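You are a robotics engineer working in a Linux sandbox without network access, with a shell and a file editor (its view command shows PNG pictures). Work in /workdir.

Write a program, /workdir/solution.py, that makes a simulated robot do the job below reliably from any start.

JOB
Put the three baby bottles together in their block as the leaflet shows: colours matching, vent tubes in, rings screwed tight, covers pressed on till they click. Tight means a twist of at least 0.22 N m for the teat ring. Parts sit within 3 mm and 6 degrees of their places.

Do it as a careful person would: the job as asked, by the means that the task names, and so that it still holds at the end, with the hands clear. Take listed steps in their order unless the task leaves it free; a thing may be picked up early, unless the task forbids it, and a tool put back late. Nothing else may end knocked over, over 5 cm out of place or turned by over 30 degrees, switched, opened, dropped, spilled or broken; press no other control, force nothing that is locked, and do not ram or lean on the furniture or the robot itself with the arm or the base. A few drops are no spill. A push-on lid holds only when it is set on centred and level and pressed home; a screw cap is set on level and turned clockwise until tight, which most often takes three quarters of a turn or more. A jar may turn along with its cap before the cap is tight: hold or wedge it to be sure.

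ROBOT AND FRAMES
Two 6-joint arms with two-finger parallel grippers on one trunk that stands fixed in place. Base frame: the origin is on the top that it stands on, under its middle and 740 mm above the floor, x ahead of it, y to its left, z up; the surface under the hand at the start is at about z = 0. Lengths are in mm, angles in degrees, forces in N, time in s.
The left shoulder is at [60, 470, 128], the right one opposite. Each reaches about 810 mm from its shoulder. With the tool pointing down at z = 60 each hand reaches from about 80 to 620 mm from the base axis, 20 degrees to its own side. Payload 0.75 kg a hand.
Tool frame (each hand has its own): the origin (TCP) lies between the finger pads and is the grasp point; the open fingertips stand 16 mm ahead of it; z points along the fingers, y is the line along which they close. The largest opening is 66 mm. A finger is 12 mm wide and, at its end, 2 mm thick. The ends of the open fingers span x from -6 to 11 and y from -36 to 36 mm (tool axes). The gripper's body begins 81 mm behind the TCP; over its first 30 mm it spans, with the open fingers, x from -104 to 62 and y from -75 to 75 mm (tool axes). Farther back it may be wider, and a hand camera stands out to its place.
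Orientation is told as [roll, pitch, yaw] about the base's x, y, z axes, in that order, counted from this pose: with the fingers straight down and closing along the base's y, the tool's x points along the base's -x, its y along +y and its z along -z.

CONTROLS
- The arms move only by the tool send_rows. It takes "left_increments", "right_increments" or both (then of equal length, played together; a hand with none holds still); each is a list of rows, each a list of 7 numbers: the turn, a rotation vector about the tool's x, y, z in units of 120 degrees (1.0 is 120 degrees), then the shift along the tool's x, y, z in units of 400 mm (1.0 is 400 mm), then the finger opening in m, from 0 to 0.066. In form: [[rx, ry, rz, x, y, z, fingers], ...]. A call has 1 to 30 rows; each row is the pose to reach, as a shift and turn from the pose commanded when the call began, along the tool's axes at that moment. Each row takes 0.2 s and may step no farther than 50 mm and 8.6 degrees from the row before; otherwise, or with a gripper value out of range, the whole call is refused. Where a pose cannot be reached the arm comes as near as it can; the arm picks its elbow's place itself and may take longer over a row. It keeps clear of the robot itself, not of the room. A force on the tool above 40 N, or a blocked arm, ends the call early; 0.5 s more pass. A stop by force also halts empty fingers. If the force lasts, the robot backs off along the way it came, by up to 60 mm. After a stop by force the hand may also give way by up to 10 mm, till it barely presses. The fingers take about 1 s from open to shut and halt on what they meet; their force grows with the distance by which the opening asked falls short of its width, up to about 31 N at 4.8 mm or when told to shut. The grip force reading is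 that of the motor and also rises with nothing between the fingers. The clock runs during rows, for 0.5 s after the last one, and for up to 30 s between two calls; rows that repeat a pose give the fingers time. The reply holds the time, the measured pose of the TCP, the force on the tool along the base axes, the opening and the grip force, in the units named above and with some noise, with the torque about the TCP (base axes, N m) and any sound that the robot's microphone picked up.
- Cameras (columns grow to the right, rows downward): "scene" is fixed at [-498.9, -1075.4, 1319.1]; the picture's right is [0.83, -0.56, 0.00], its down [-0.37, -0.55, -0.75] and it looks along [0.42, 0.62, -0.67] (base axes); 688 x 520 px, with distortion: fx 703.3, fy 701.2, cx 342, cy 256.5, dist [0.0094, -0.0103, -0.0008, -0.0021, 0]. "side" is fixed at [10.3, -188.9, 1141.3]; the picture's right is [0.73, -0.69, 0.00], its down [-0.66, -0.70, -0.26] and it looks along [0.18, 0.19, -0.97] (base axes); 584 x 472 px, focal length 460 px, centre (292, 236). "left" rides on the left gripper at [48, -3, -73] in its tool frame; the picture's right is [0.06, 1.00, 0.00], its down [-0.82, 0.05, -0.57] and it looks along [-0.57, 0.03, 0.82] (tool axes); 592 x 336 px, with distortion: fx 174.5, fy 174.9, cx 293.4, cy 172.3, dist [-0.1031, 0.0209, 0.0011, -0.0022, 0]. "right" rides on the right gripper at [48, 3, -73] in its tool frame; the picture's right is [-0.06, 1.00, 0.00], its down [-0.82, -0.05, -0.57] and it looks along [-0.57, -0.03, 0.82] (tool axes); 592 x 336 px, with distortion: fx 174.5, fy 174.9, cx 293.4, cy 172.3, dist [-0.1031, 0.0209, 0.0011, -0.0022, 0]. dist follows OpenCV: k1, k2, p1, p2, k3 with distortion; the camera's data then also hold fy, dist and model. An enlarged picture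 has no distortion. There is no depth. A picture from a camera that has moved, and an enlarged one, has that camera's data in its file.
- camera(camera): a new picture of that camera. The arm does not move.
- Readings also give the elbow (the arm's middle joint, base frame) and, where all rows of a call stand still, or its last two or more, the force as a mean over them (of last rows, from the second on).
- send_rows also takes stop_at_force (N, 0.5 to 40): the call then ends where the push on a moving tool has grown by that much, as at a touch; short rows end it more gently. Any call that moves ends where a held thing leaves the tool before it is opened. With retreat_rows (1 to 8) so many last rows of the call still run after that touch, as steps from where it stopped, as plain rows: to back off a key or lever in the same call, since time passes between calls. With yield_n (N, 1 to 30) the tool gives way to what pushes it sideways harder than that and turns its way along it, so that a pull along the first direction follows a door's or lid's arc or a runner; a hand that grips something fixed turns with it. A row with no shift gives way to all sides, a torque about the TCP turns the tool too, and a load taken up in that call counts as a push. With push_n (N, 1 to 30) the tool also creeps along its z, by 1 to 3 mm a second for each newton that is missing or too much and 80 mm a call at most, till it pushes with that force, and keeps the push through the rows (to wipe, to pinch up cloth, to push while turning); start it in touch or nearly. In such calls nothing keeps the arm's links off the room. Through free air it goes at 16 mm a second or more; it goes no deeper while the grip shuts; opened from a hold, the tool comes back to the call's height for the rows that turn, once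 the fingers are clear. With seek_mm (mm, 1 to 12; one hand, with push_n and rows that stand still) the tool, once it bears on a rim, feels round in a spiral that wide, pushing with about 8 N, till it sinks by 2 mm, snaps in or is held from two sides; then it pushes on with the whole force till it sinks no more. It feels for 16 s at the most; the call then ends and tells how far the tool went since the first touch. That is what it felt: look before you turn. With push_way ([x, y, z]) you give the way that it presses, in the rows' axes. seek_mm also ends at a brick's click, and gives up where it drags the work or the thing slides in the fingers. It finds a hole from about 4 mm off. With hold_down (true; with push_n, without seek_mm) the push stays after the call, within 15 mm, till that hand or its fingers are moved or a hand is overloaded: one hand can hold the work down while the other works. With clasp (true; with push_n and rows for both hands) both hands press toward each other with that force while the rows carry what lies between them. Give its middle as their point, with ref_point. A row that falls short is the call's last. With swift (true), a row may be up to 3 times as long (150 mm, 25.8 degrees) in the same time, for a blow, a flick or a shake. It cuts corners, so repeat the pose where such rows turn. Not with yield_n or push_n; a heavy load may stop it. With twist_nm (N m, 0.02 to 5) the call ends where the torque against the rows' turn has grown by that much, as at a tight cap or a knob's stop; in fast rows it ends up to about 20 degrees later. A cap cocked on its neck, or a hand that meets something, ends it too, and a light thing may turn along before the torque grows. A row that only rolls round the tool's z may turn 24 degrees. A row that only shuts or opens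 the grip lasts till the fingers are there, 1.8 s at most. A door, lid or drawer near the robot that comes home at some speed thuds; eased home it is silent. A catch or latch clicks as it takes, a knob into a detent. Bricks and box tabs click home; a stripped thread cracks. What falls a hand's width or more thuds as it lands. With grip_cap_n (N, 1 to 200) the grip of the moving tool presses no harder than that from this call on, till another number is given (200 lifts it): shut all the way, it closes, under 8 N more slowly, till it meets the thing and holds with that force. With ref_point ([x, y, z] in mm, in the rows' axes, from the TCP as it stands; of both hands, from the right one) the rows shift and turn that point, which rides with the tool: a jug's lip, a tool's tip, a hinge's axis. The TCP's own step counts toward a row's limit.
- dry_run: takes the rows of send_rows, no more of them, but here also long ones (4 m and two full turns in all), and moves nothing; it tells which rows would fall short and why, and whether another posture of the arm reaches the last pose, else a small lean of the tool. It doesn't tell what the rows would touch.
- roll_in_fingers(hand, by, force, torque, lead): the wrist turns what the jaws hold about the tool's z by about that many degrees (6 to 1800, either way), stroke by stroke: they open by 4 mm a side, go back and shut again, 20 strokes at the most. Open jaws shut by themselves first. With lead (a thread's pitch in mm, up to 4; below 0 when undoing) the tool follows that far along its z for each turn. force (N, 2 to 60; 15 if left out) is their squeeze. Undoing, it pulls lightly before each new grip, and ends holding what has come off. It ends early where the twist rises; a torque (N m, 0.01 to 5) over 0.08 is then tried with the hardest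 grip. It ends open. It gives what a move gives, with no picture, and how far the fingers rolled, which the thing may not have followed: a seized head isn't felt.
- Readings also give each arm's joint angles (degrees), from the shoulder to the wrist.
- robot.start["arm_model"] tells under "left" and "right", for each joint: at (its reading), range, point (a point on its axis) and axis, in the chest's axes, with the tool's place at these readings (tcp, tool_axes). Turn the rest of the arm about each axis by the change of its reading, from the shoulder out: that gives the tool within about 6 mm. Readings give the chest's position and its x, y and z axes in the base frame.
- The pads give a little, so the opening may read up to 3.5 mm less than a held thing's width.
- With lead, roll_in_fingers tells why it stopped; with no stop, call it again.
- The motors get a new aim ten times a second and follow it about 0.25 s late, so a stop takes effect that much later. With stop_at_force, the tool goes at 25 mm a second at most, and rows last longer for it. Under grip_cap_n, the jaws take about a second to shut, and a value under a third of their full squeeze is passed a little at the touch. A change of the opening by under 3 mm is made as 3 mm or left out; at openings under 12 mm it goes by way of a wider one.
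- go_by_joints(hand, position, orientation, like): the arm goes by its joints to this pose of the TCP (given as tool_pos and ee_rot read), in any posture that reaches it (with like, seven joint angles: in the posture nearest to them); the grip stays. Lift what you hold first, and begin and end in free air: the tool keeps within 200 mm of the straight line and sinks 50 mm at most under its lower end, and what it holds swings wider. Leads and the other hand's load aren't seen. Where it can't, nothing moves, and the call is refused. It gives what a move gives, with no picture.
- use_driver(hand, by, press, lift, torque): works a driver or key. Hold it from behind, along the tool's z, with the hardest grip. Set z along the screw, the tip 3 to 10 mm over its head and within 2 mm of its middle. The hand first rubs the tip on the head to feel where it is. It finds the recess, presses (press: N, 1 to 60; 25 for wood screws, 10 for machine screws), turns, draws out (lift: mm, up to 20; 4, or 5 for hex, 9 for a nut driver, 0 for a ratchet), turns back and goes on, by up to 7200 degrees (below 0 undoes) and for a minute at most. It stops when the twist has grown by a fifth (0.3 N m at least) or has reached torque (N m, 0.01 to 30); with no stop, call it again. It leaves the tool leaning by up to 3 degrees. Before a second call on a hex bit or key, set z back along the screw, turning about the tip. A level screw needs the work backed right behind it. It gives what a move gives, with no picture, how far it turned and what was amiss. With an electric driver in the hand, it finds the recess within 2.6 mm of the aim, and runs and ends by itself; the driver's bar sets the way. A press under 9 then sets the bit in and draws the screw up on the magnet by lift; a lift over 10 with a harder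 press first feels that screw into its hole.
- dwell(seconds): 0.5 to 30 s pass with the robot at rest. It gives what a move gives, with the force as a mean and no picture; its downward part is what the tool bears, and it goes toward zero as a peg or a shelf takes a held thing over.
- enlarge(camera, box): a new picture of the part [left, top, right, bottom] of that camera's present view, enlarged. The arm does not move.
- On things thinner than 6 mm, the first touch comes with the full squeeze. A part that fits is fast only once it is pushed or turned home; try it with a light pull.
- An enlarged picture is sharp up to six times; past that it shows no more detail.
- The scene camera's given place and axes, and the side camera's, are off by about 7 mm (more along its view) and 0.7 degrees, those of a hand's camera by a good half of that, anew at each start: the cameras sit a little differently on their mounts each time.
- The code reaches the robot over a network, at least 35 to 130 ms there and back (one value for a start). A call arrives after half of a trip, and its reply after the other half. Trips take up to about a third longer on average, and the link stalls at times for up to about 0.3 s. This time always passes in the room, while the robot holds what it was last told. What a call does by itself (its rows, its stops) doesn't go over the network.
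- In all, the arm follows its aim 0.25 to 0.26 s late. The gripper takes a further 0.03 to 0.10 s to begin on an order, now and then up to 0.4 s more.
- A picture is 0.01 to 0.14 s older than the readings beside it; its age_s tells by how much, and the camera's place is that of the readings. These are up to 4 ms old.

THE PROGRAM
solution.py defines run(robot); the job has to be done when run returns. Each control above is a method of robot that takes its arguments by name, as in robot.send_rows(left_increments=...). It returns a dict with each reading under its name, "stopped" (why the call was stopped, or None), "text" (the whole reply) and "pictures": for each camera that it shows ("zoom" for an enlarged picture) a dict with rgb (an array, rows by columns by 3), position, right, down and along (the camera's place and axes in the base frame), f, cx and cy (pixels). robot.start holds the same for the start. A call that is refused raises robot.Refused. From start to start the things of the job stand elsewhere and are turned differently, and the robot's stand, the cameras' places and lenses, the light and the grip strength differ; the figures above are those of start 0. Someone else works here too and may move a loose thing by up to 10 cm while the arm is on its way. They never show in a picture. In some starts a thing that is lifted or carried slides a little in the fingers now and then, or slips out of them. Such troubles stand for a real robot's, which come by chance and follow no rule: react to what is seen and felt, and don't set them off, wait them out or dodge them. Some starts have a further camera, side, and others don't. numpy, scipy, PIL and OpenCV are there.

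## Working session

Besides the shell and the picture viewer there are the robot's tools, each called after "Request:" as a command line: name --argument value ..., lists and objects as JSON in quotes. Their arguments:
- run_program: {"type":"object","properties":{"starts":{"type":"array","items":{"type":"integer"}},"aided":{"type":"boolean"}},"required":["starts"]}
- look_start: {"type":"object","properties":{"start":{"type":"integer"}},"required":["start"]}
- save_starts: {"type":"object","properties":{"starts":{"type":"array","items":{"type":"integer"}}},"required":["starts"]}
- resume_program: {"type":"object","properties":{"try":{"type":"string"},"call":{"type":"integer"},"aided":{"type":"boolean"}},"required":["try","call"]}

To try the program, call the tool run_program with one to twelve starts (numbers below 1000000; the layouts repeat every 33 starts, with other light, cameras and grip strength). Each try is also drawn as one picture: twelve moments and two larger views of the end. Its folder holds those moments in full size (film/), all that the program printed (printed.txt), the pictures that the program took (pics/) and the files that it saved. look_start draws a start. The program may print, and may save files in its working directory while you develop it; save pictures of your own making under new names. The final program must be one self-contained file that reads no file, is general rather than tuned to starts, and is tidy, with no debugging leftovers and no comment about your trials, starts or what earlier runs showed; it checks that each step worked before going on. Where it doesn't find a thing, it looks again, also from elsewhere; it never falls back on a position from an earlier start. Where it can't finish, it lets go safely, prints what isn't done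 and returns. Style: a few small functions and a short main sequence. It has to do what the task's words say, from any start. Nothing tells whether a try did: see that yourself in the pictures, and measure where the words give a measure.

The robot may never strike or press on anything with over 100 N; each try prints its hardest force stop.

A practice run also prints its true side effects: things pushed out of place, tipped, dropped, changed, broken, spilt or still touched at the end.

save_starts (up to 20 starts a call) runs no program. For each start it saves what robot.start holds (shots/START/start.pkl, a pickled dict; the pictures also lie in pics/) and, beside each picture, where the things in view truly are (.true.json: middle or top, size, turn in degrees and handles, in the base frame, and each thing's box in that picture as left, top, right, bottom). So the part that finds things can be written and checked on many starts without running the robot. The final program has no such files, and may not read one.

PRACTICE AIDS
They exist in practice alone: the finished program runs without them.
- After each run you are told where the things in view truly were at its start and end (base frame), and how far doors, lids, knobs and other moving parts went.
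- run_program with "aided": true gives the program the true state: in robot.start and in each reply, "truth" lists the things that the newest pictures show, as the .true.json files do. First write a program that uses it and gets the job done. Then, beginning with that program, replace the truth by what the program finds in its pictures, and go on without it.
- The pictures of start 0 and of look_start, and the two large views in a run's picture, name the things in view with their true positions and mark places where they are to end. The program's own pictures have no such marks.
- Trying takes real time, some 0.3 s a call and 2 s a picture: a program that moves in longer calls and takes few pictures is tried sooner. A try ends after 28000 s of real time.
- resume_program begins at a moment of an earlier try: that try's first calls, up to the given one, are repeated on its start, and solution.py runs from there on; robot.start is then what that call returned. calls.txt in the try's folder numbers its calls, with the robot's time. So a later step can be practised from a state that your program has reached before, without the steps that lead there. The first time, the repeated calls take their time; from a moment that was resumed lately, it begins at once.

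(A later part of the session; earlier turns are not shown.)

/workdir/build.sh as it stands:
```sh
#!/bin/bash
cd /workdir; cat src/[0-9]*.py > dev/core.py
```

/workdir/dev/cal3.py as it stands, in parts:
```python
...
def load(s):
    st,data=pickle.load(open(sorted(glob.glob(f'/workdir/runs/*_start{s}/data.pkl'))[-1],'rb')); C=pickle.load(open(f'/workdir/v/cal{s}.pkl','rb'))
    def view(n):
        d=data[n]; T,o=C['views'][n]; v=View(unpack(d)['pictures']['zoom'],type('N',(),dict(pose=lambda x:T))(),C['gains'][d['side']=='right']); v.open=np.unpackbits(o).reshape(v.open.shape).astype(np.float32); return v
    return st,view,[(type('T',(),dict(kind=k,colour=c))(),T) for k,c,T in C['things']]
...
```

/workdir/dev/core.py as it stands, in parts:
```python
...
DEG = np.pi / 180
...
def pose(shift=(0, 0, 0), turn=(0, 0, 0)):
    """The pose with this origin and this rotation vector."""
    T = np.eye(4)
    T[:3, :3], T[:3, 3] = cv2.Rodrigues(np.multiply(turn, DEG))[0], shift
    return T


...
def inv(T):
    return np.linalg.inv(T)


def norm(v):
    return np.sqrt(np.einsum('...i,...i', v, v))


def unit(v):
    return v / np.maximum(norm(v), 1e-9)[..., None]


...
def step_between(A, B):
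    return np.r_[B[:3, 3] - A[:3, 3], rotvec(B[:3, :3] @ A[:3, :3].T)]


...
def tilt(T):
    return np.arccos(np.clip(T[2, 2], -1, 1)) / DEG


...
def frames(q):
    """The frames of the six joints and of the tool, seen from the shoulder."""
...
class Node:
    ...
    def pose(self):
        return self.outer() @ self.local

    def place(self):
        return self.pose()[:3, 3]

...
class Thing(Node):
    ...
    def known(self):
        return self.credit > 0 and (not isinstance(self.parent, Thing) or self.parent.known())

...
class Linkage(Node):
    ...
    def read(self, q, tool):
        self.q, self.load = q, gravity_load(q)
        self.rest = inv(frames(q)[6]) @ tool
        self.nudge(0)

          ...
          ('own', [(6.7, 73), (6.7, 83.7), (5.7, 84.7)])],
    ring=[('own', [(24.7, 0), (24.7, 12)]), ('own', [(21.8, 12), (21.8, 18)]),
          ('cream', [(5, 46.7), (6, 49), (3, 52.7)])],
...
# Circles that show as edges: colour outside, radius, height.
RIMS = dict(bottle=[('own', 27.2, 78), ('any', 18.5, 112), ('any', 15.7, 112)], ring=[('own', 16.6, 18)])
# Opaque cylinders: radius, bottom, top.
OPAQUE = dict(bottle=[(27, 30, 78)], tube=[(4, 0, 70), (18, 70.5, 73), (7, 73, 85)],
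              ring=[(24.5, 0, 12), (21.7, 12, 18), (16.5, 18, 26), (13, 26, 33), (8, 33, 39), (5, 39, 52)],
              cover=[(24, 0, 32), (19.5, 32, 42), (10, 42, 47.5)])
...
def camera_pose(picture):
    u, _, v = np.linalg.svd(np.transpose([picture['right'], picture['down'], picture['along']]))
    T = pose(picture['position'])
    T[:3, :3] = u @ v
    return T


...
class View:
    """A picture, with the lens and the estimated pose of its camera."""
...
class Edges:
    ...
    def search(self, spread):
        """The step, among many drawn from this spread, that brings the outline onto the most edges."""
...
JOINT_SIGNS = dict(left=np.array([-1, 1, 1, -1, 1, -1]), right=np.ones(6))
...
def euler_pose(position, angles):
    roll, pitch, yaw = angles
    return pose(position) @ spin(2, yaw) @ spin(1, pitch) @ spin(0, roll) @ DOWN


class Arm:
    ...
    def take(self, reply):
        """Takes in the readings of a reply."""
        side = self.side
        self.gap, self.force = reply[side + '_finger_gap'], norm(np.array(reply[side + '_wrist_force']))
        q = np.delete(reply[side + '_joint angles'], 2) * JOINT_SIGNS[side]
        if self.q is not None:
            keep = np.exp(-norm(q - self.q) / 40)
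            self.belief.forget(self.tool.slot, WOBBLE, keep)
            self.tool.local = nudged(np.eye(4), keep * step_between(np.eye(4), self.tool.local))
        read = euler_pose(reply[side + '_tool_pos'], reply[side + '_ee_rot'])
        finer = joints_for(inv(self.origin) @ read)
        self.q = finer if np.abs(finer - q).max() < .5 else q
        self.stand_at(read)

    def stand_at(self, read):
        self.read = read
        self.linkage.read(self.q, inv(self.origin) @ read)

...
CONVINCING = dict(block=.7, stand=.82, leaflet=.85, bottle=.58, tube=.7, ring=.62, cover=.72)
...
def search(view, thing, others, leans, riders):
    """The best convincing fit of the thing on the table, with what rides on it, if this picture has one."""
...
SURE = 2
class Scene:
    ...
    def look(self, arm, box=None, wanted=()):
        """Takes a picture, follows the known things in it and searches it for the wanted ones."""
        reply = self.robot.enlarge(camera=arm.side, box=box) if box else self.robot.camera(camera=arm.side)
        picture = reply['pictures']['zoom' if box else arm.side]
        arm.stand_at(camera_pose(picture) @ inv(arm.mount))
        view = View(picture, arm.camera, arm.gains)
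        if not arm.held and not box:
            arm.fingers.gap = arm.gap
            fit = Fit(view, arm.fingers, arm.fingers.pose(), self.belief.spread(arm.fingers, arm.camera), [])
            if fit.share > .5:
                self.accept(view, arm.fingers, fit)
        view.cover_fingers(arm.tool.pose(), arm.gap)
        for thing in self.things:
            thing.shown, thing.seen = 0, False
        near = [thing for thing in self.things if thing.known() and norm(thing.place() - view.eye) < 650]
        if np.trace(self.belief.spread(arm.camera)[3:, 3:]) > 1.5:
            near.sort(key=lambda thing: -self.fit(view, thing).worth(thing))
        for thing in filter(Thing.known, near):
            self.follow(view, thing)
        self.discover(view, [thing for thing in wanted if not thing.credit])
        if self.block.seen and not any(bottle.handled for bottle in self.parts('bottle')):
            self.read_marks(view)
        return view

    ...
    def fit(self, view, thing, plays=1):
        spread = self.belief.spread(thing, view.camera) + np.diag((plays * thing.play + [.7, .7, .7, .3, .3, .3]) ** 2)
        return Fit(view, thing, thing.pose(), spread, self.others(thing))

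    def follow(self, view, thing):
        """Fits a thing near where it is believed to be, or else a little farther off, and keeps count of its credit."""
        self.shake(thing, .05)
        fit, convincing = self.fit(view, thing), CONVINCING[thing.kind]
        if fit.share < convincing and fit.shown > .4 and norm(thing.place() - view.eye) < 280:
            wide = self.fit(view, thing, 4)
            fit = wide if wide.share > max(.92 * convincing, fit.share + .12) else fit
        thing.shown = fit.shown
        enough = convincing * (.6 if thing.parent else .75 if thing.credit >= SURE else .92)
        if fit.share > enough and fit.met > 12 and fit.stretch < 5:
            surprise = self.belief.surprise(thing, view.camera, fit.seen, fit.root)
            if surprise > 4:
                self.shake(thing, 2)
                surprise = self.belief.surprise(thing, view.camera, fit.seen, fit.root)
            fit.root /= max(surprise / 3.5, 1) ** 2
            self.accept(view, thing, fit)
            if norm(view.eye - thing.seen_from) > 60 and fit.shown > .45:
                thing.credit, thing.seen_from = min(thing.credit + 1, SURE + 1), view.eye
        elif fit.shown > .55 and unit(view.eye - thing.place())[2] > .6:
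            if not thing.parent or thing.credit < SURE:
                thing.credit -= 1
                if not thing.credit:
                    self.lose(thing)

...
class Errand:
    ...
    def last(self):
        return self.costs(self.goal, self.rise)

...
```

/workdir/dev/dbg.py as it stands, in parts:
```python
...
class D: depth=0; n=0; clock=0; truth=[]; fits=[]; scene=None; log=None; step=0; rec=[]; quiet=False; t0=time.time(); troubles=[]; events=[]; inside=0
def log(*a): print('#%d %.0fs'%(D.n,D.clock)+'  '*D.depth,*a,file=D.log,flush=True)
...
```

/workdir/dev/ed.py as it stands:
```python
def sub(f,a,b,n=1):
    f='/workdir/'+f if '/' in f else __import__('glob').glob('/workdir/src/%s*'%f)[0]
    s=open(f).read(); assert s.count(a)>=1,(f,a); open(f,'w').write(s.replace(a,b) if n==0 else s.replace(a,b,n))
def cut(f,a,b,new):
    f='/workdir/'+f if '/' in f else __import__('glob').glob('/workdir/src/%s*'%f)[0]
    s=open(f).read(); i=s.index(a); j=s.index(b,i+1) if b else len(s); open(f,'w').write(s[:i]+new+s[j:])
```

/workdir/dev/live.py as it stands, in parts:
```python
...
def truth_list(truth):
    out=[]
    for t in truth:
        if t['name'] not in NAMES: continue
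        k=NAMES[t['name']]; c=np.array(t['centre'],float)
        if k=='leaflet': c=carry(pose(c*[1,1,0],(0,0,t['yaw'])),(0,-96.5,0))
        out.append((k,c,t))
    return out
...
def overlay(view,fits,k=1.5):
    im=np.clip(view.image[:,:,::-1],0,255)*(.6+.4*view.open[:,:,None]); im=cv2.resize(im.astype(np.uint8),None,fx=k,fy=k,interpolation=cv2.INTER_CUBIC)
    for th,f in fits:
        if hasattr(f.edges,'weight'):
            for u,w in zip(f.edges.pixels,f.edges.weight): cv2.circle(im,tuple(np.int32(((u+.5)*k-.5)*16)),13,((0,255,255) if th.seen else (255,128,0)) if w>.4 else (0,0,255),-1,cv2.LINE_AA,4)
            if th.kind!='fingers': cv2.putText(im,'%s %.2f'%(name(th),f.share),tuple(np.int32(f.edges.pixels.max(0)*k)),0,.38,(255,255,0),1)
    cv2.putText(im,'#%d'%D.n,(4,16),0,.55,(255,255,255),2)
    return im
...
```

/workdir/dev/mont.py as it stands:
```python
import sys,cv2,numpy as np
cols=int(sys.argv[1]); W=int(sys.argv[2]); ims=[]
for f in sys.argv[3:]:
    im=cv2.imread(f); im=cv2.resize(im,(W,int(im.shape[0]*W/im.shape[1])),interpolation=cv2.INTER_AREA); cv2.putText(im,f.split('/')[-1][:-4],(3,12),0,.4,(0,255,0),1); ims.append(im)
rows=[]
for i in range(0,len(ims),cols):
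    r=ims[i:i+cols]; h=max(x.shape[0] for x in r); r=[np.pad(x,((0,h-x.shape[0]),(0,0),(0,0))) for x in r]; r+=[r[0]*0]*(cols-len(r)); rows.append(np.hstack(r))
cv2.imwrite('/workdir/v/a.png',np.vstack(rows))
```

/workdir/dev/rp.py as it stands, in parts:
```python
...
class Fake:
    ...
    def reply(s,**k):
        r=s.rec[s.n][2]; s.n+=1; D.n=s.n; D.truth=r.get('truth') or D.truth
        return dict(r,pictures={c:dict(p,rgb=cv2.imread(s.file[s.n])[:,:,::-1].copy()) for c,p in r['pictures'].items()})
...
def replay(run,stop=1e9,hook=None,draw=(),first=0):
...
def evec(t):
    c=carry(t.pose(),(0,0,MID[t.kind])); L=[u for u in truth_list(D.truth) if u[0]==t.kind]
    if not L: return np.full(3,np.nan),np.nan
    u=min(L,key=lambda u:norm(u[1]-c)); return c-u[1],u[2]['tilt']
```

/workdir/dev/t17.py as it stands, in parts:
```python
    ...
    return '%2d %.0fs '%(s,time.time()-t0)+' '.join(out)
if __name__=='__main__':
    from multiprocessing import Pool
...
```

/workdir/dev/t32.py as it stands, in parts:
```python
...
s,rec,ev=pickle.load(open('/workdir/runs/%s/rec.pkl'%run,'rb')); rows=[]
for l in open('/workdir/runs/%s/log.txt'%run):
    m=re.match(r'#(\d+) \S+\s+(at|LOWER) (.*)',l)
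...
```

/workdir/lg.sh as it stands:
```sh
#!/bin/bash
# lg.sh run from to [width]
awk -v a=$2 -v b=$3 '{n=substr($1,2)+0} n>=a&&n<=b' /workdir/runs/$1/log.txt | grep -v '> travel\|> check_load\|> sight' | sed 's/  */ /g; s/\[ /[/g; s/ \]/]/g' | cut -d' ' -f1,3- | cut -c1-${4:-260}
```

```bash
cd /workdir/dev; export OMP_NUM_THREADS=1 OPENBLAS_NUM_THREADS=1; cat > t36.py <<'EOF'
from rp import *
np.set_printoptions(precision=2,suppress=True)
for run in sys.argv[1:]:
  s,rec,ev=pickle.load(open('/workdir/runs/%s/rec.pkl'%run,'rb'))
  for a in('left','right'):
    L=[(euler_pose(s[a+'_tool_pos'],s[a+'_ee_rot']),camera_pose(s['pictures'][a]),s[a+'_joint angles'])]; last=None
    for nm,k,r in rec:
        if nm=='send_rows' and a+'_increments' in k: last=r
        elif nm=='camera' and k['camera']==a and last: L.append((euler_pose(last[a+'_tool_pos'],last[a+'_ee_rot']),camera_pose(r['pictures'][a]),last[a+'_joint angles']))
    T=np.array([l[0] for l in L]); C=np.array([l[1] for l in L]); y=(C-T)[:,:3,3]
    A=np.concatenate([T[:,:3,:3],np.broadcast_to(np.eye(3),(len(T),3,3))],2)
    x,*_=np.linalg.lstsq(A.reshape(-1,6),y.ravel(),rcond=None); res=y-A@x
    x1,*_=np.linalg.lstsq(A[:,:,:3].reshape(-1,3),y.ravel(),rcond=None); res1=y-A[:,:,:3]@x1
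    M=inv(T)@C; rot=np.array([step_between(M[0],m)[3:] for m in M])
    o=np.add(s['arm_model'][a]['point'][1],s['chest position']); q=np.array([np.delete(l[2],2)*JOINT_SIGNS[a] for l in L]); F=frames(q)[6][:,:3,3]+o
    print(run,a,len(L),'tool',x[:3],'base',x[3:],'res',res.std(0),'start res',res[0],'| rigid',x1,res1.std(0),'rot',rot.mean(0),rot.std(0),'| read-FK',(T[:,:3,3]-F).mean(0),(T[:,:3,3]-F).std(0))
EOF
python3 t36.py 028_start0 028_start16 028_start32 028_start1 027_start3 027_start5 027_start0| sed 's/  */ /g'
```

```text
028_start0 left 145 tool [ 47.73 -2.87 -73.12] base [ 1.55 0.86 -0.25] res [0.16 0.17 0.14] start res [0.45 0.03 0.22] | rigid [ 47.5 -1.48 -72.94] [0.78 0.41 0.21] rot [-0.03 -0.03 0. ] [0.04 0.04 0.03] | read-FK [-0.21 -0.19 -0.12] [0.21 0.21 0.26]
028_start0 right 12 tool [ 47.64 2.83 -73.53] base [ 0.3 -0.36 -1.26] res [0.16 0.15 0.22] start res [ 0.03 -0.01 -0.17] | rigid [ 47.84 2.52 -72.28] [0.24 0.25 0.21] rot [ 0.04 -0.02 -0.01] [0.06 0.02 0.04] | read-FK [-0.14 -0.14 0.02] [0.15 0.12 0.24]
028_start16 left 109 tool [ 47.72 -2.86 -73.04] base [ 1.22 -0.46 -0.15] res [0.17 0.16 0.17] start res [-0.1 0.07 -0.09] | rigid [ 47.51 -2.37 -72.85] [0.35 0.4 0.18] rot [ 0.01 -0.02 -0.02] [0.04 0.03 0.03] | read-FK [-0.1 -0.22 0.03] [0.22 0.19 0.31]
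028_start16 right 85 tool [ 47.71 2.89 -72.99] base [-0.04 -0.4 -0.47] res [0.14 0.16 0.16] start res [ 0. 0.1 -0.12] | rigid [ 47.88 2.8 -72.54] [0.18 0.22 0.16] rot [-0.04 0.03 0.05] [0.04 0.05 0.03] | read-FK [-0.03 -0.2 0.05] [0.26 0.23 0.3 ]
028_start32 left 55 tool [ 47.7 -2.86 -73.04] base [ 0.41 1.5 -0.12] res [0.17 0.17 0.25] start res [ 0.22 -0.04 -0.04] | rigid [ 48.57 -2.14 -73.13] [0.51 0.56 0.38] rot [-0.04 -0.04 -0.01] [0.04 0.06 0.03] | read-FK [ 0.1 -0.14 -0.03] [0.25 0.2 0.29]
028_start32 right 99 tool [ 47.78 2.85 -73.12] base [ 0.45 0.06 -0.68] res [0.16 0.17 0.16] start res [-0.33 0.14 -0.02] | rigid [ 47.57 2.58 -72.47] [0.24 0.24 0.16] rot [-0.04 0.07 0.03] [0.04 0.04 0.03] | read-FK [ 0.13 -0.11 -0.1 ] [0.25 0.18 0.29]
028_start1 left 35 tool [ 47.75 -2.94 -72.75] base [ 0.48 -1.58 0.15] res [0.16 0.17 0.13] start res [ 0.06 -0.07 -0. ] | rigid [ 47.76 -2.98 -72.9 ] [0.16 0.17 0.13] rot [-0.05 0.03 0.02] [0.05 0.05 0.04] | read-FK [ 0.22 -0.01 -0.11] [0.21 0.18 0.27]
028_start1 right 27 tool [ 47.79 2.78 -72.92] base [-0.42 -0.26 -0.54] res [0.17 0.17 0.18] start res [-0.03 0.08 -0.11] | rigid [ 47.92 2.78 -72.41] [0.17 0.18 0.18] rot [-0.01 -0.06 -0.02] [0.04 0.06 0.03] | read-FK [ 0.19 -0.02 -0.12] [0.22 0.18 0.24]
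027_start3 left 34 tool [ 47.68 -2.87 -72.95] base [ 0.63 1.27 -0.07] res [0.17 0.18 0.16] start res [ 0.06 0.27 -0.07] | rigid [ 48.22 -1.8 -73.03] [0.64 0.22 0.19] rot [ 0.09 0. -0.02] [0.06 0.04 0.04] | read-FK [ 0.06 -0.08 0.1 ] [0.24 0.19 0.29]
027_start3 right 80 tool [ 47.76 2.87 -72.95] base [ 0.43 -0.05 -0.45] res [0.17 0.16 0.15] start res [0.14 0.15 0.06] | rigid [ 47.65 2.6 -72.49] [0.26 0.19 0.15] rot [-0.02 -0.13 -0.04] [0.08 0.06 0.03] | read-FK [0. 0.03 0.06] [0.22 0.21 0.23]
027_start5 left 129 tool [ 47.77 -2.87 -73.03] base [ 0.35 1.1 -0.06] res [0.16 0.19 0.28] start res [ 0.17 -0.27 -0.06] | rigid [ 48.21 -2.18 -73.01] [0.43 0.46 0.28] rot [ 0.04 -0.01 -0.03] [0.04 0.05 0.03] | read-FK [ 0.05 -0.15 -0.22] [0.25 0.23 0.31]
027_start5 right 16 tool [ 47.74 2.81 -73.16] base [ 0.29 -0.01 -0.55] res [0.14 0.22 0.11] start res [ 0.06 0.03 -0. ] | rigid [ 47.67 2.69 -72.65] [0.23 0.27 0.12] rot [0.01 0.04 0.01] [0.04 0.05 0.03] | read-FK [ 0.08 -0.13 -0.23] [0.25 0.17 0.23]
027_start0 left 122 tool [ 47.72 -2.84 -73.19] base [ 1.54 0.84 -0.3 ] res [0.18 0.17 0.16] start res [0.46 0.02 0.2 ] | rigid [ 47.59 -1.6 -72.98] [0.82 0.38 0.23] rot [-0.03 -0.03 0.01] [0.03 0.05 0.03] | read-FK [-0.19 -0.15 -0.13] [0.23 0.19 0.29]
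027_start0 right 13 tool [ 47.76 2.92 -73.39] base [ 0.42 -0.38 -1.18] res [0.18 0.13 0.16] start res [ 0.03 -0.07 -0.11] | rigid [ 47.89 2.52 -72.21] [0.26 0.27 0.17] rot [ 0.05 -0.03 -0.01] [0.04 0.03 0.03] | read-FK [-0.17 -0.06 -0.05] [0.21 0.18 0.24]
```

```bash
cd /workdir/dev; export OMP_NUM_THREADS=1 OPENBLAS_NUM_THREADS=1; cat > t37.py <<'EOF'
"""relative error load - holder at each release, from the last free look"""
from rp import *
def one(run):
    out=[]; marks=[int(l.split()[0][1:]) for l in open('/workdir/runs/%s/log.txt'%run) if ' LOWER ' in l and 'tips' not in l]
    R0=Fake(run); looks=sorted(R0.file); want={max(k for k in looks if k<m) for m in marks}; blk=[]
    def hook(S,n,arm,v,fits,R):
        if S.block.known() and n>60: blk.append((norm(evec(S.block)[0][:2]),n))
        if n in want and arm.held and arm.held.holder:
            t=arm.held; h=t.holder
            r=[x[2] for x in R.rec[:n] if x[0]=='send_rows'][-1]
            # estimate of the load as the arm's own reading has it
            keep=arm.read; arm.stand_at(euler_pose(r[arm.side+'_tool_pos'],r[arm.side+'_ee_rot'])) if hasattr(arm,'stand_at') else 0
            e=evec(t)[0]; arm.stand_at(keep)
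            if norm((t.place()-(h.pose()@t.seat)[:3,3])[:2])>15: return
            eh=evec(h)[0]
            if h is S.block:
                u=[u for u in truth_list(D.truth) if u[0]=='block']
                if not u: return
                u=u[0]; yaw=np.arctan2(h.pose()[1,0],h.pose()[0,0])/DEG; dy=(yaw-u[2]['yaw']+90)%180-90
                eh=eh+t.seat[0,3]*dy*DEG*h.pose()[:3,1]
            out.append((t.kind,n,e-eh))
    try: replay(run,STOPAT.get(run,1e9),hook)
    except Exception as e: print(run,repr(e))
    return run,out,max(blk) if blk else 0
STOPAT={'028_start0':390,'027_start0':330,'027_start5':400}
if __name__=='__main__':
    from multiprocessing import Pool
    A={}
    for run,out,blk in Pool(2).imap(one,sys.argv[1:]):
        print(run,'worst block',blk,' '.join('%s%d%s'%(k[0],n,e) for k,n,e in out).replace('  ',' ').replace('[ ','['),flush=True)
        for k,n,e in out: A.setdefault(k,[]).append(e)
    for k,v in A.items(): v=np.array(v); v=v[np.isfinite(v).all(1)]; print(k,len(v),'xy rms %.2f max %.1f z %.1f+-%.1f'%(np.sqrt((v[:,:2]**2).sum(1).mean()),norm(v[:,:2]).max(),v[:,2].mean(),v[:,2].std()))
EOF
time python3 t37.py 028_start0 028_start16 028_start32 027_start3 | tail -4
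python3 - <<'EOF'
from ed import *
sub('50',"""        picture = reply['pictures']['zoom' if box else arm.side]
        arm.stand_at(camera_pose(picture) @ inv(arm.mount))
        view = View(picture, arm.camera, arm.gains)
""","""        view = View(reply['pictures']['zoom' if box else arm.side], arm.camera, arm.gains)
""")
EOF
../build.sh; python3 t37.py 028_start0 028_start16 028_start32 027_start3
```

```text
bottle 14 xy rms 2.20 max 3.6 z 0.7+-0.7
tube 22 xy rms 1.64 max 2.8 z 0.5+-1.0
ring 12 xy rms 2.28 max 4.7 z -1.4+-0.9
cover 8 xy rms 0.89 max 1.6 z 0.2+-0.6
028_start0 worst block (np.float64(10.613899191260764), 368) b73[-0.7 -0.3 0.4] b96[0.3 0.1 0.7] b120[0.2 -0.1 1.6] t193[-0.6 1.4 1.5] t214[-0.3 -1.  1.2] r236[-1. -1.5 -1. ] r304[-0. -0.3 -1.9] r386[0.2 -2.7 -0.3]
028_start16 worst block (np.float64(4.535581593095468), 136) b198[0.4 -0.5 0.9] b223[0.7 -0.2 0.4] b256[-0.2 -0.2 0.3] t284[-0.8 -0.7 1.5] t305[0.5 1.2 1.4] t326[0.1 0.4 -0.2] t348[0.2 -0. -0.4] t370[-0.1 -0.3 0.1] t395[0.4 -1.  0.3] t420[-0.4 0.5 1.1] t444[-0.9 -0.5 0.5] r467[0.3 -1. -0.9] r544[-0.7 -0.2 -0.7] r612[-0.6 0.5 -0. ] c681[-0.1 0.8 0.4] c715[0.9 0.9 -0.3]
028_start32 worst block (np.float64(3.8284110855625606), 73) b60[-0.4 -0.9 0.7] b85[0.6 -1.5 1.2] b110[1. -0.3 -0.3] t135[0.4 -0.4 1.2] t153[-0.7 -1.4 0.6] t173[-0.2 1.1 1.3] t196[-0.4 0.3 -0.8] t217[0.1 0.5 -0.7] t238[0.5 -0. -1.1] t265[-0.7 0.2 0.7] r290[-0.  1.3 -2.6] r378[0.2 1.2 -1.6] r458[-0.4 -1.5 -2.9] c537[0.3 -0.4 -0.1] c574[0.1 -1.3 0.2] c616[0.5 0.2 0. ]
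027_start3 worst block (np.float64(8.403704748452192), 363) b73[1.1 0.5 0.2] b79[0.8 1.5 -0.3] b101[0.2 0.7 1.2] b108[-0.4 1.2 1.7] b151[-0.3 -0.1 0.1] t170[-0.3 -0.3 0.2] t188[-0.7 0.8 -0.4] t208[2.1 -0.4 -1.4] r227[-0.8 0.4 -1.7] r294[2.5 -1.5 -2.1] r355[0.3 -0.5 -1.6] c415[-0.  0.3 0.2] c446[-0.1 -0.1 0.9] c477[0.9 -0.5 -0.4]
bottle 14 xy rms 0.95 max 1.7 z 0.6+-0.6
tube 20 xy rms 1.00 max 2.1 z 0.3+-0.9
ring 12 xy rms 1.52 max 2.9 z -1.4+-0.8
cover 8 xy rms 0.85 max 1.3 z 0.1+-0.4
real	1m28.309s
user	2m29.242s
sys	0m0.954s
```

```bash
cd /workdir/dev; export OMP_NUM_THREADS=1 OPENBLAS_NUM_THREADS=1; cat > t38.py <<'EOF'
from rp import *
def one(run):
    out=[]; res={}
    def hook(S,n,arm,v,fits,R):
        t=arm.held
        if t and t.kind==KIND and t in fits and t.seen and tilt(t.pose())<4:
            f=fits[t]; E=f.edges; seen=inv(arm.tool.pose())@v.T@f.seen
            R_=arm.tool.pose()[:3,:3]
            out.append('%d%s e%s eh%s loc%s raw%s'%(n,arm.side[0],evec(t)[0]@R_,evec(t.holder)[0]@R_,t.local[:3,3],seen[:3,3]))
            for p in set(E.piece):
                k=(E.piece==p)&(E.weight>.3)
                res.setdefault(p,[]).append((k.sum(),(E.piece==p).sum(),np.average(E.left[k]) if k.any() else np.nan,E.scale))
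            if len(out)==4: cv2.imwrite('/tmp/h_%s.png'%run,overlay(v,[(t,f)],5)[200:1100,1000:1950])
    replay(run,STOPAT.get(run,1e9),hook); return run,out,res
STOPAT={'028_start0':390,'027_start0':330,'027_start5':400}; KIND=sys.argv[1]
if __name__=='__main__':
    from multiprocessing import Pool
    for run,out,res in Pool(2).imap(one,sys.argv[2:]):
        print(run); print('\n'.join(out[:15]).replace('  ',' ').replace('[ ','['))
        for p,v in sorted(res.items()): print(' piece',p,np.round(np.nanmean(v,0),2).tolist())
EOF
python3 t38.py ring 028_start32 028_start0 2>/dev/null; python3 mont.py 2 800 /tmp/h_028_start32.png /tmp/h_028_start0.png
```

```text
028_start32
282r e[-2.7 3.1 1.5] eh[-0.9 -3.4 0.4] loc[3. -0.1 20.3] raw[2.8 -0.1 21.3]
284r e[1.4 0.1 1.9] eh[3.5 -0.2 0.2] loc[3. -0.1 20.9] raw[2.7 -0.2 21.6]
286r e[1.4 0.8 2.8] eh[2.6 0.3 0.1] loc[3. -0.1 21. ] raw[2.9 -0.1 21.6]
288r e[1.3 -0.1 2.8] eh[2.6 0.2 0.1] loc[2.9 -0.1 21.3] raw[2.8 -0.1 21.5]
290r e[1.4 0.5 2.7] eh[2.6 0.1 0.1] loc[2.9 -0.1 21.1] raw[3. -0.1 21.4]
370r e[-1.2 -0.4 1.6] eh[1.9 -0.8 0.1] loc[1.5 -0. 20.4] raw[1.2 -0.1 21.2]
372r e[2. 1.2 1.5] eh[2. 0.7 0.1] loc[1.4 -0.1 20.8] raw[1. -0.1 21.1]
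374r e[1.9 1.5 1.8] eh[2.2 0.5 0.1] loc[1.2 -0. 21. ] raw[1. -0. 21.1]
376r e[1.8 1.2 1.9] eh[2.2 0.5 0.1] loc[1.1 -0.1 21. ] raw[1. -0.1 21. ]
378r e[1.1 0.7 1.7] eh[2.2 0.5 0.1] loc[1.2 -0.1 20.8] raw[1.3 -0.1 21.2]
449r e[-1.3 0.6 1.6] eh[1.7 0.7 -0.8] loc[4.5 0. 21. ] raw[4.1 -0. 21.5]
452r e[2.1 1.6 1.3] eh[-0.5 1.8 -0.4] loc[4. -0. 21.9] raw[3.5 -0. 22.9]
454r e[2. 2.1 1.2] eh[-0.5 1.8 -0.4] loc[3.9 -0. 22.1] raw[3.8 -0. 22.5]
456r e[1.1 1.6 1.8] eh[-0.5 1.8 -0.5] loc[3.8 -0. 22.3] raw[3.7 -0.1 22.7]
458r e[1.6 1.6 2.1] eh[-0.4 1.8 -0.5] loc[3.7 -0. 22.4] raw[3.6 -0.1 22.7]
 piece 0 [17.2, 18.27, 0.23, 2.08]
 piece 2 [3.2, 6.73, -1.05, 2.08]
 piece 3 [6.8, 13.13, -0.94, 2.08]
 piece 4 [8.93, 11.27, 0.48, 2.08]
 piece 5 [0.6, 2.2, -1.31, 2.08]
 piece 6 [13.0, 13.0, -1.21, 2.08]
028_start0
228l e[1.6 3.2 -0.1] eh[-0.9 3.1 0.2] loc[-0. -0.1 20.1] raw[-0.2 -0.3 20.5]
230l e[-0.3 2.4 0.3] eh[0.8 2.9 0.2] loc[-0.2 -0.2 20.4] raw[-0.3 -0.4 20.9]
232l e[0.3 1.6 0.9] eh[1. 2.8 0.1] loc[-0.2 -0.2 20.6] raw[-0.3 -0.2 20.8]
234l e[-0.6 1.8 0.6] eh[1. 2.7 0.1] loc[-0.3 -0.2 20.7] raw[-0.4 -0.3 20.9]
236l e[-0.2 1.4 1.1] eh[1. 2.7 0.1] loc[-0.3 -0.3 20.7] raw[-0.3 -0.3 20.7]
296l e[1.5 3.9 0.2] eh[1.6 2.2 -1.3] loc[5.1 -0. 24.4] raw[4. -0. 25.9]
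298l e[1.2 1.8 0.3] eh[0.5 2.1 -0.8] loc[4.6 -0. 24.7] raw[4.1 -0. 25.1]
300l e[0.7 1.5 1.1] eh[0.4 2.1 -0.7] loc[4.4 -0. 25.1] raw[4. -0.1 25.7]
302l e[0.8 1.8 0.5] eh[0.4 1.9 -0.8] loc[4.2 -0. 25.7] raw[3.7 0.1 26.5]
304l e[1.1 1.7 1. ] eh[0.3 1.9 -0.7] loc[4. -0. 26.2] raw[3.7 -0. 27. ]
359r e[-4.6 -3.1 1.2] eh[-3.6 9.6 -0.1] loc[0.4 0. 20.2] raw[0.3 0.1 20.6]
362r e[-4.6 -1.4 1.3] eh[-2.9 9.6 -0.1] loc[0.5 0. 20.4] raw[0.5 -0. 20.6]
378l e[1.8 3.4 0.3] eh[9.8 -7.6 -0.1] loc[0.4 -0.1 21.8] raw[0. -0.3 22.7]
380l e[0.8 -0.  0.1] eh[3.8 1.9 -0.2] loc[0.3 -0.1 22. ] raw[0.3 -0.2 22.5]
382l e[0.5 0.1 0. ] eh[3.  1.6 -0.2] loc[0.4 -0.1 22.1] raw[0.4 -0.1 22.3]
 piece 0 [17.24, 19.53, -0.14, 2.18]
 piece 2 [5.65, 9.12, -0.91, 2.18]
 piece 3 [7.53, 13.53, -0.29, 2.18]
 piece 4 [8.41, 10.41, 0.34, 2.18]
 piece 5 [2.47, 3.29, -1.12, 2.18]
 piece 6 [12.41, 12.65, -0.99, 2.18]
```

View /workdir/v/a.png

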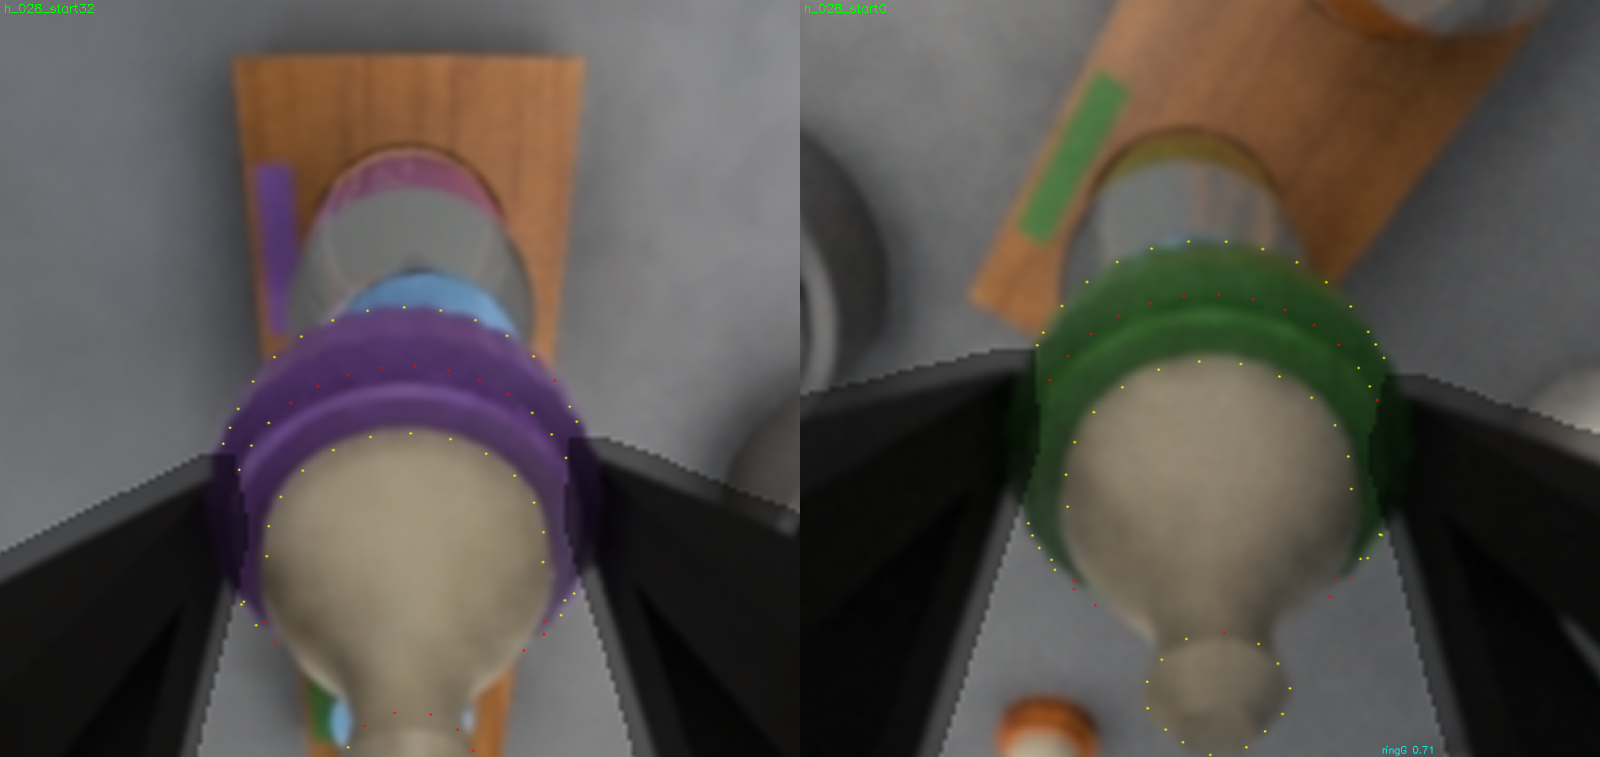

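```bash
cd /workdir/dev; export OMP_NUM_THREADS=1 OPENBLAS_NUM_THREADS=1; python3 - <<'EOF'
from ed import *
sub('20',"('own', [(24.7, 0), (24.7, 12)]), ('own', [(21.8, 12), (21.8, 18)])","('own', [(24.4, 0), (24.4, 12)]), ('own', [(21, 12), (21, 18)])")
sub('20',"ring=[('own', 16.6, 18)]","ring=[('own', 16.9, 18)]")
sub('20',"ring=[(24.5, 0, 12), (21.7, 12, 18), (16.5, 18, 26)","ring=[(24.4, 0, 12), (21, 12, 18), (16.8, 18, 26)")
sub('50',"""        fit, convincing = self.fit(view, thing), CONVINCING[thing.kind]
        if fit.share < convincing and fit.shown > .4 and norm(thing.place() - view.eye) < 280:""","""        fit, convincing = self.fit(view, thing), CONVINCING[thing.kind]
        overhead = unit(view.eye - thing.place())[2] > .6
        if fit.share < convincing and fit.shown > .4 and norm(thing.place() - view.eye) < 280:""")
sub('50',"            if surprise > 4:","            if surprise > 4 and (overhead or thing.credit < SURE):")
sub('50',"elif fit.shown > .55 and unit(view.eye - thing.place())[2] > .6:","elif fit.shown > .55 and overhead:")
EOF
../build.sh; python3 t37.py 028_start0 028_start16 028_start32 027_start3 | sed 's/np.float64//'; python3 t38.py ring 028_start32 028_start0 2>/dev/null | grep piece
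```

```text
028_start0 worst block ((2.7109252698326882), 368) b73[-0.6 -0.1 0.3] b96[0.3 0.1 0.7] b120[0.2 -0.  1.5] t193[-0.5 0.8 0.8] t214[-0.4 -0.9 1.2] r236[-1. -1.4 -0.8] r304[-0.8 1. -0.8] r386[-0. -2.3 0.3]
028_start16 worst block ((4.620717364162756), 136) b198[0.5 -0.6 0.8] b223[0.8 -0.2 0.4] b256[-0.1 -0.4 0.2] t284[-0.7 -0.6 1.5] t305[0.4 1.1 1.5] t326[-0.  0.6 -0.1] t348[0.2 -0.1 -0.4] t370[-0.1 -0.3 0.1] t395[0.3 -0.8 0.2] t420[-0.4 0.5 1.1] t444[-0.8 -0.5 0.6] r467[-0.6 -1.9 0. ] r544[-1. -0.8 0.3] r612[-0.3 0.5 1. ] c681[0.1 0.7 1. ] c715[0.7 0.8 0.2]
028_start32 worst block ((3.574471384821151), 73) b60[-0.4 -0.9 0.7] b85[0.6 -1.4 1.2] b110[1.1 -0.2 -0.2] t135[0.4 -0.4 1.3] t153[-0.4 -1.2 -0.1] t173[-0.2 1.  1.3] t196[-0.4 0.2 -0.8] t217[0.1 0.5 -0.6] t238[0.6 -0.1 -1.1] t265[-0.7 0.1 0.6] r290[-0.  0.6 -1.9] r378[0.2 0.9 -1.3] r458[-0.8 -2.3 -2.1] c537[0.4 -0.3 -0.2] c574[0.2 -1.3 -0. ] c616[0.3 -0.3 -0.1]
027_start3 worst block ((8.276031713278526), 363) b73[0.9 0.6 0.1] b79[0.7 1.5 -0.4] b101[0.2 0.6 1.2] b108[-0.5 1.3 1.8] b151[-0.3 -0.  0.5] t170[-0.5 -0.5 0.5] t208[-23.1 39.5 -85.2] r227[-1.  0.2 -1.6] r294[3.2 -0.4 -1.8] r355[-0.4 -1.4 -1.1] c415[-0.1 0.2 0.2] c446[-0.3 0.1 0.8] c477[1.1 -0. -0.7]
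bottle 14 xy rms 0.96 max 1.7 z 0.6+-0.6
tube 19 xy rms 10.53 max 45.8 z -4.1+-19.1
ring 12 xy rms 1.73 max 3.2 z -0.8+-1.0
cover 8 xy rms 0.79 max 1.3 z 0.1+-0.5
 piece 0 [17.67, 18.6, 0.32, 2.11]
 piece 2 [3.8, 6.07, -0.08, 2.11]
 piece 3 [8.27, 13.27, -0.83, 2.11]
 piece 4 [9.13, 11.33, 0.16, 2.11]
 piece 5 [1.27, 2.4, -1.42, 2.11]
 piece 6 [12.33, 12.33, -0.32, 2.11]
 piece 0 [17.76, 19.35, 0.16, 2.19]
 piece 2 [5.12, 8.88, -0.01, 2.19]
 piece 3 [8.71, 14.76, -0.06, 2.19]
 piece 4 [8.0, 9.59, 0.09, 2.19]
 piece 5 [2.47, 3.59, -0.94, 2.19]
 piece 6 [12.76, 12.88, -0.15, 2.19]
```

```bash
cd /workdir/dev; cat > t39.py <<'EOF'
"""true offset of tubes around the release"""
import pickle,sys,re,numpy as np
np.set_printoptions(precision=1,suppress=True)
for run in sys.argv[1:]:
    s,rec,ev=pickle.load(open('/workdir/runs/%s/rec.pkl'%run,'rb')); L=open('/workdir/runs/%s/log.txt'%run).read().split('\n')
    for i,l in enumerate(L):
        m=re.match(r'#(\d+) \S+\s+LOWER (tube\d) (\[.*?\])',l)
        if not m: continue
        n=int(m[1]); out=[]
        k=rec[n-1][1]; side='left' if 'left_increments' in k else 'right'; p=np.array(rec[n-1][2][side+'_tool_pos'])
        for j in range(n-1,n+5):
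            T=rec[j-1][2].get('truth') or []
            c=lambda nm:min([(np.hypot(*(np.array(u['centre'])-p)[:2]),u['centre'],u['tilt']) for u in T if u['name']==nm] or [(0,[np.nan]*3,0)])
            out.append('%s t%d'%((np.array(c('vent tube')[1])-c('vented bottle')[1]-(0,0,28)).astype(int),c('vent tube')[2]))
        look=next(x for x in L[i:] if ' look ' in x); est=re.search(m[2]+r' [^;]*',look)
        print(run[-2:],n,m[2],'rot',rec[n-1][2][side+'_ee_rot'][:2],m[3],' '.join(out).replace('[ ','[').replace('  ',' '),'|',re.sub(' +',' ',est[0][6:]) if est else '')
EOF
python3 t39.py 028_start0 028_start16 028_start32 2>/dev/null; cd ..; ./lg.sh 028_start0 412 436 420 | grep "look\|TROU\|> p[iu]" | cut -c1-400
```

```text
t0 147 tube0 rot [-1.4, 8.5] [0.6 0.  1.9] [1 3 5] t0 [2 2 0] t0 [2 2 1] t0 [2 2 1] t0 [2 2 1] t0 [2 2 1] t0 | 0.92 v1.0 s0.4 [-0.5 -0.5 43.7] ax[ 1.2 -0.7] e[2 1 1] t1/0
t0 170 tube1 rot [-2.0, 9.6] [-0.3 -1.2  1.4] [1 2 5] t1 [0 0 1] t0 [0 1 1] t0 [0 0 1] t0 [0 0 1] t0 [0 0 1] t0 | 0.99 v1.0 s0.8 [-1. -0.3 43.1] ax[0.8 0.4] e[2 1 0] t1/0
t0 194 tube2 rot [-5.9, -27.8] [ 1.8 -3.4  3.3] [1 -2 5] t1 [2 -1 1] t1 [3 -1 1] t1 [2 -1 1] t0 [2 -1 1] t0 [2 -1 1] t0 | 0.83 v0.7 s2.9 [-2.9 -0. 42.7] ax[ 0.6 -0.5] e[1 1 0] t1/0
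t0 216 tube2 rot [-1.5, 7.8] [-0.6 -1.4  1.4] [0 2 4] t1 [0 2 1] t0 [0 2 1] t0 [-1 2 1] t0 [-1 2 1] t0 [-1 2 1] t0 | 0.96 v1.0 s1.0 [-1. 1. 43.6] ax[ 1.4 -1. ] e[2 0 1] t2/0
16 285 tube1 rot [-4.0, 10.5] [-0.5 -1.5  1.5] [2 1 3] t1 [1 -1 1] t0 [1 0 1] t0 [1 -1 1] t0 [1 -1 1] t0 [1 -1 1] t0 | 0.95 v1.0 s1.6 [-1.3 -0.4 43.8] ax[1.1 0.3] e[3 1 1] t1/0
16 306 tube0 rot [-3.9, 0.7] [-0.3  1.7  1.2] [0 0 3] t1 [1 1 1] t0 [1 4 1] t1 [1 3 1] t0 [1 3 1] t0 [1 3 1] t0 | 0.83 v1.0 s1.4 [ 1.8 -3.9 42.8] ax[-0.3 0.6] e[3 1 0] t1/0
16 328 tube0 rot [-2.0, 5.4] [-1.5  1.8  1.7] [2 -1 7] t1 [1 2 2] t0 [1 3 2] t0 [1 3 1] t0 [1 3 1] t0 [1 3 1] t0 | 0.61 v1.0 s0.9 [ 2.3 -2.6 43.8] ax[-0.8 -0.4] e[3 1 1] t1/0
16 349 tube0 rot [-1.8, 6.2] [ 1.  -1.5  0.9] [0 1 7] t1 [3 -2 1] t1 [4 -2 1] t1 [4 -2 1] t0 [4 -2 1] t0 [4 -2 1] t0 | 0.72 v1.0 s0.8 [-3.7 1.4 42.5] ax[-0.4 -0.8] e[4 0 0] t1/0
16 371 tube0 rot [-2.1, 6.1] [1.6 0.6 1. ] [0 0 4] t1 [4 1 1] t1 [4 2 2] t0 [4 2 1] t0 [4 2 1] t0 [4 2 1] t0 | 0.64 v1.0 s1.1 [-1.9 -1.3 43.2] ax[-0.6 -0.9] e[3 0 0] t1/0
16 398 tube0 rot [-2.0, 5.8] [-1.2  1.   1.4] [2 2 5] t1 [2 1 2] t0 [2 1 2] t0 [2 1 1] t0 [2 1 1] t0 [2 1 1] t0 | 0.71 v1.0 s1.7 [ 0.3 -0.3 44.3] ax[-0.9 -0.4] e[3 1 1] t1/0
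16 422 tube2 rot [-4.7, -38.3] [ 0.7 -1.1  1.6] [2 0 5] t1 [2 -2 1] t0 [3 -3 2] t1 [4 -3 1] t0 [4 -3 1] t0 [4 -3 1] t0 | 0.89 v0.6 s1.6 [-2.7 -2.2 43.1] ax[-0.3 -0.9] e[3 1 0] t1/0
16 447 tube2 rot [-1.2, 10.0] [ 1.6 -0.5  1. ] [1 0 5] t0 [2 0 1] t0 [1 -1 2] t0 [1 -1 1] t0 [1 -1 1] t0 [1 -1 1] t0 | 0.98 v1.0 s1.7 [-1. -1.7 43.9] ax[0.1 1.3] e[4 1 1] t1/0
32 136 tube2 rot [0.4, 7.3] [-0.6  0.8  4.4] [-1 1 6] t1 [-1 2 3] t0 [-1 4 4] t0 [-1 3 1] t0 [-1 3 1] t0 [-1 3 1] t0 | 0.85 v1.0 s0.3 [ 1.6 -0.4 46.5] ax[-0. 0.7] e[-2 0 4] t1/0
32 156 tube2 rot [2.5, -8.6] [-0.4  1.2  1.4] [0 3 6] t1 [0 2 1] t0 [0 1 1] t0 [0 1 1] t0 [0 1 1] t0 [0 1 1] t0 | 0.93 v0.7 s1.5 [ 0.3 0.1 42.1] ax[ 0. -0.2] e[-2 0 -1] t0/0
32 175 tube0 rot [0.6, -13.1] [ 1.5 -2.3  1.9] [-2 0 6] t1 [1 -2 1] t0 [1 -2 1] t0 [1 -2 1] t0 [1 -2 1] t0 [1 -2 1] t0 | 0.90 v0.7 s1.6 [-2.9 -1.5 42.6] ax[0.8 0.4] e[-1 -2 0] t1/0
32 197 tube0 rot [3.1, 11.3] [ 2.2 -1.9  0.3] [1 1 6] t1 [2 -2 1] t0 [2 -3 1] t0 [2 -3 1] t0 [2 -3 1] t0 [2 -3 1] t0 | 0.93 v1.0 s0.2 [-2.5 -1.9 42.1] ax[-0. -0.2] e[-1 -1 -1] t0/0
32 218 tube0 rot [3.1, 11.9] [-0.7 -3.4  0.6] [1 0 7] t1 [0 -4 1] t0 [0 -4 1] t0 [0 -4 1] t0 [0 -4 1] t0 [0 -4 1] t0 | 0.91 v1.0 s0.8 [-4.2 0.5 42.4] ax[ 0.4 -0.2] e[-1 -1 -1] t0/0
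32 239 tube0 rot [3.0, 11.6] [ 0.2 -1.   0.8] [-1 -1 7] t1 [1 -1 2] t1 [1 -2 2] t1 [1 -2 1] t0 [1 -2 1] t0 [1 -2 1] t0 | 0.99 v1.0 s0.4 [-1.4 -0. 42.7] ax[ 0.3 -0.5] e[-2 -1 0] t0/0
32 268 tube1 rot [0.3, -42.4] [-1.1 -1.1  0.9] [-2 1 9] t1 [-2 0 1] t0 [-2 -1 2] t0 [-2 -1 1] t0 [-2 -1 1] t0 [-2 -1 1] t0 | 0.82 v0.6 s1.9 [ 0.5 2. 41.1] ax[-0.1 0.1] e[ 0 -3 -2] t0/0
#414 look l -bottleP 0.38 v0.3 s1.6 [96.9 -0.4 8.3] ax[0.1 0.1] e[2 5 0] t0/0; ringP 0.39 v1.0 s4.9 [15.6 0.4 106.7] ax[4.1 -0.] e[9 -13 10] t4/60; -tube2 0.21 v0.3 s0.3 [0.4 0.5 41.5] ax[0. -0.] e[7 -5 -1] t0/0
#415 look l bottleP 0.47 v0.4 s1.0 [96.8 -0.3 8.3] ax[0.1 0.1] e[2 5 0] t0/0; -ringP 0.38 v1.0 s0.7 [15.6 0.2 106.7] ax[4.1 -0.] e[9 -13 10] t4/60; -tube2 0.16 v0.2 s2.9 [0.4 0.4 41.5] ax[0. -0.] e[7 -5 -1] t0/0
#416 look l -bottleP 0.45 v0.4 s0.9 [96.8 -0.3 8.3] ax[0.1 0.1] e[2 5 0] t0/0; ringP 0.40 v1.0 s1.4 [15.7 -0.1 106.4] ax[2.2 1.5] e[9 -14 10] t3/60; -tube2 0.01 v0.3 s1.3 [0.4 0.4 41.5] ax[0. -0.] e[7 -5 -1] t0/0
#416 > pick left ringP [180.4 254.9 134.7]t3 [0. 0. 45.]
#418 look l -bottleP 0.55 v0.2 s0.8 [96.8 -0.3 8.3] ax[0.1 0.1] e[3 5 0] t0/0; ringP 0.40 v1.0 s1.3 [16.2 0.2 107.4] ax[3.2 1.1] e[9 -13 11] t3/60; -tube2 0.00 v0.3 s0.3 [0.4 0.4 41.5] ax[0. -0.] e[7 -5 -1] t0/0
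#420 look l -bottleP 0.51 v0.2 s1.3 [96.8 -0.3 8.3] ax[0.1 0.1] e[3 5 0] t0/0; ringP 0.38 v1.0 s2.4 [16.5 1. 108.4] ax[5.2 -2.8] e[9 -12 12] t6/60; -tube2 0.00 v0.2 s1.0 [0.4 0.4 41.5] ax[0. -0.] e[7 -5 -1] t0/0
#424 look l -bottleP 0.34 v0.2 s1.3 [96.8 -0.3 8.3] ax[0.1 0.1] e[3 5 0] t0/0; ringP 0.38 v0.8 s1.3 [1.2 -0. 19.7] ax[1.3 -0.4] e[8 -11 12] t7/60; -tube2 0.00 v0.0 s0.0 [0.4 0.4 41.5] ax[0. -0.] e[5 -1 -1] t0/0
#424 > put left bottleP [0. 0. 105.5]t0 [190.5 242.9 133.4]t1
#426 look l -bottleP 0.00 v0.0 s0.0 [96.8 -0.3 8.3] ax[0.1 0.1] e[3 5 0] t0/0; -ringP 0.35 v0.8 s0.8 [1.2 -0. 19.7] ax[1.3 -0.4] e[7 -13 11] t0/53; -tube2 0.00 v0.0 s0.0 [0.4 0.4 41.5] ax[0. -0.] e[5 -1 -1] t0/0
#428 look l bottleP 0.42 v0.6 s4.0 [97.8 3.9 8.4] ax[0.1 0.2] e[-1 7 0] t0/0; ringP 0.37 v0.8 s0.8 [0.6 -0. 20.] ax[1.6 -1.1] e[7 -13 11] t1/53; tube2 0.93 v0.9 s1.4 [0.5 0.4 41.5] ax[0.1 -0.] e[1 2 -1] t0/0
#430 look l -bottleP 0.00 v0.1 s0.0 [97.7 4. 8.4] ax[0.1 0.2] e[-1 7 0] t0/0; -ringP 0.27 v0.8 s1.6 [0.6 -0. 20.] ax[1.6 -1.1] e[7 -14 10] t0/54; -tube2 0.00 v0.1 s0.0 [0.5 0.4 41.5] ax[0.1 -0.] e[1 2 -1] t0/0
#432 look l -bottleP 0.00 v0.0 s0.0 [97.8 4. 8.4] ax[0.1 0.2] e[-1 6 0] t0/0; ringP 0.55 v0.8 s1.9 [2. 0. 20.2] ax[3.9 -0.9] e[2 -3 4] t2/20; -tube2 0.00 v0.0 s0.0 [0.5 0.4 41.5] ax[0.1 -0.] e[0 6 -4] t0/20
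```

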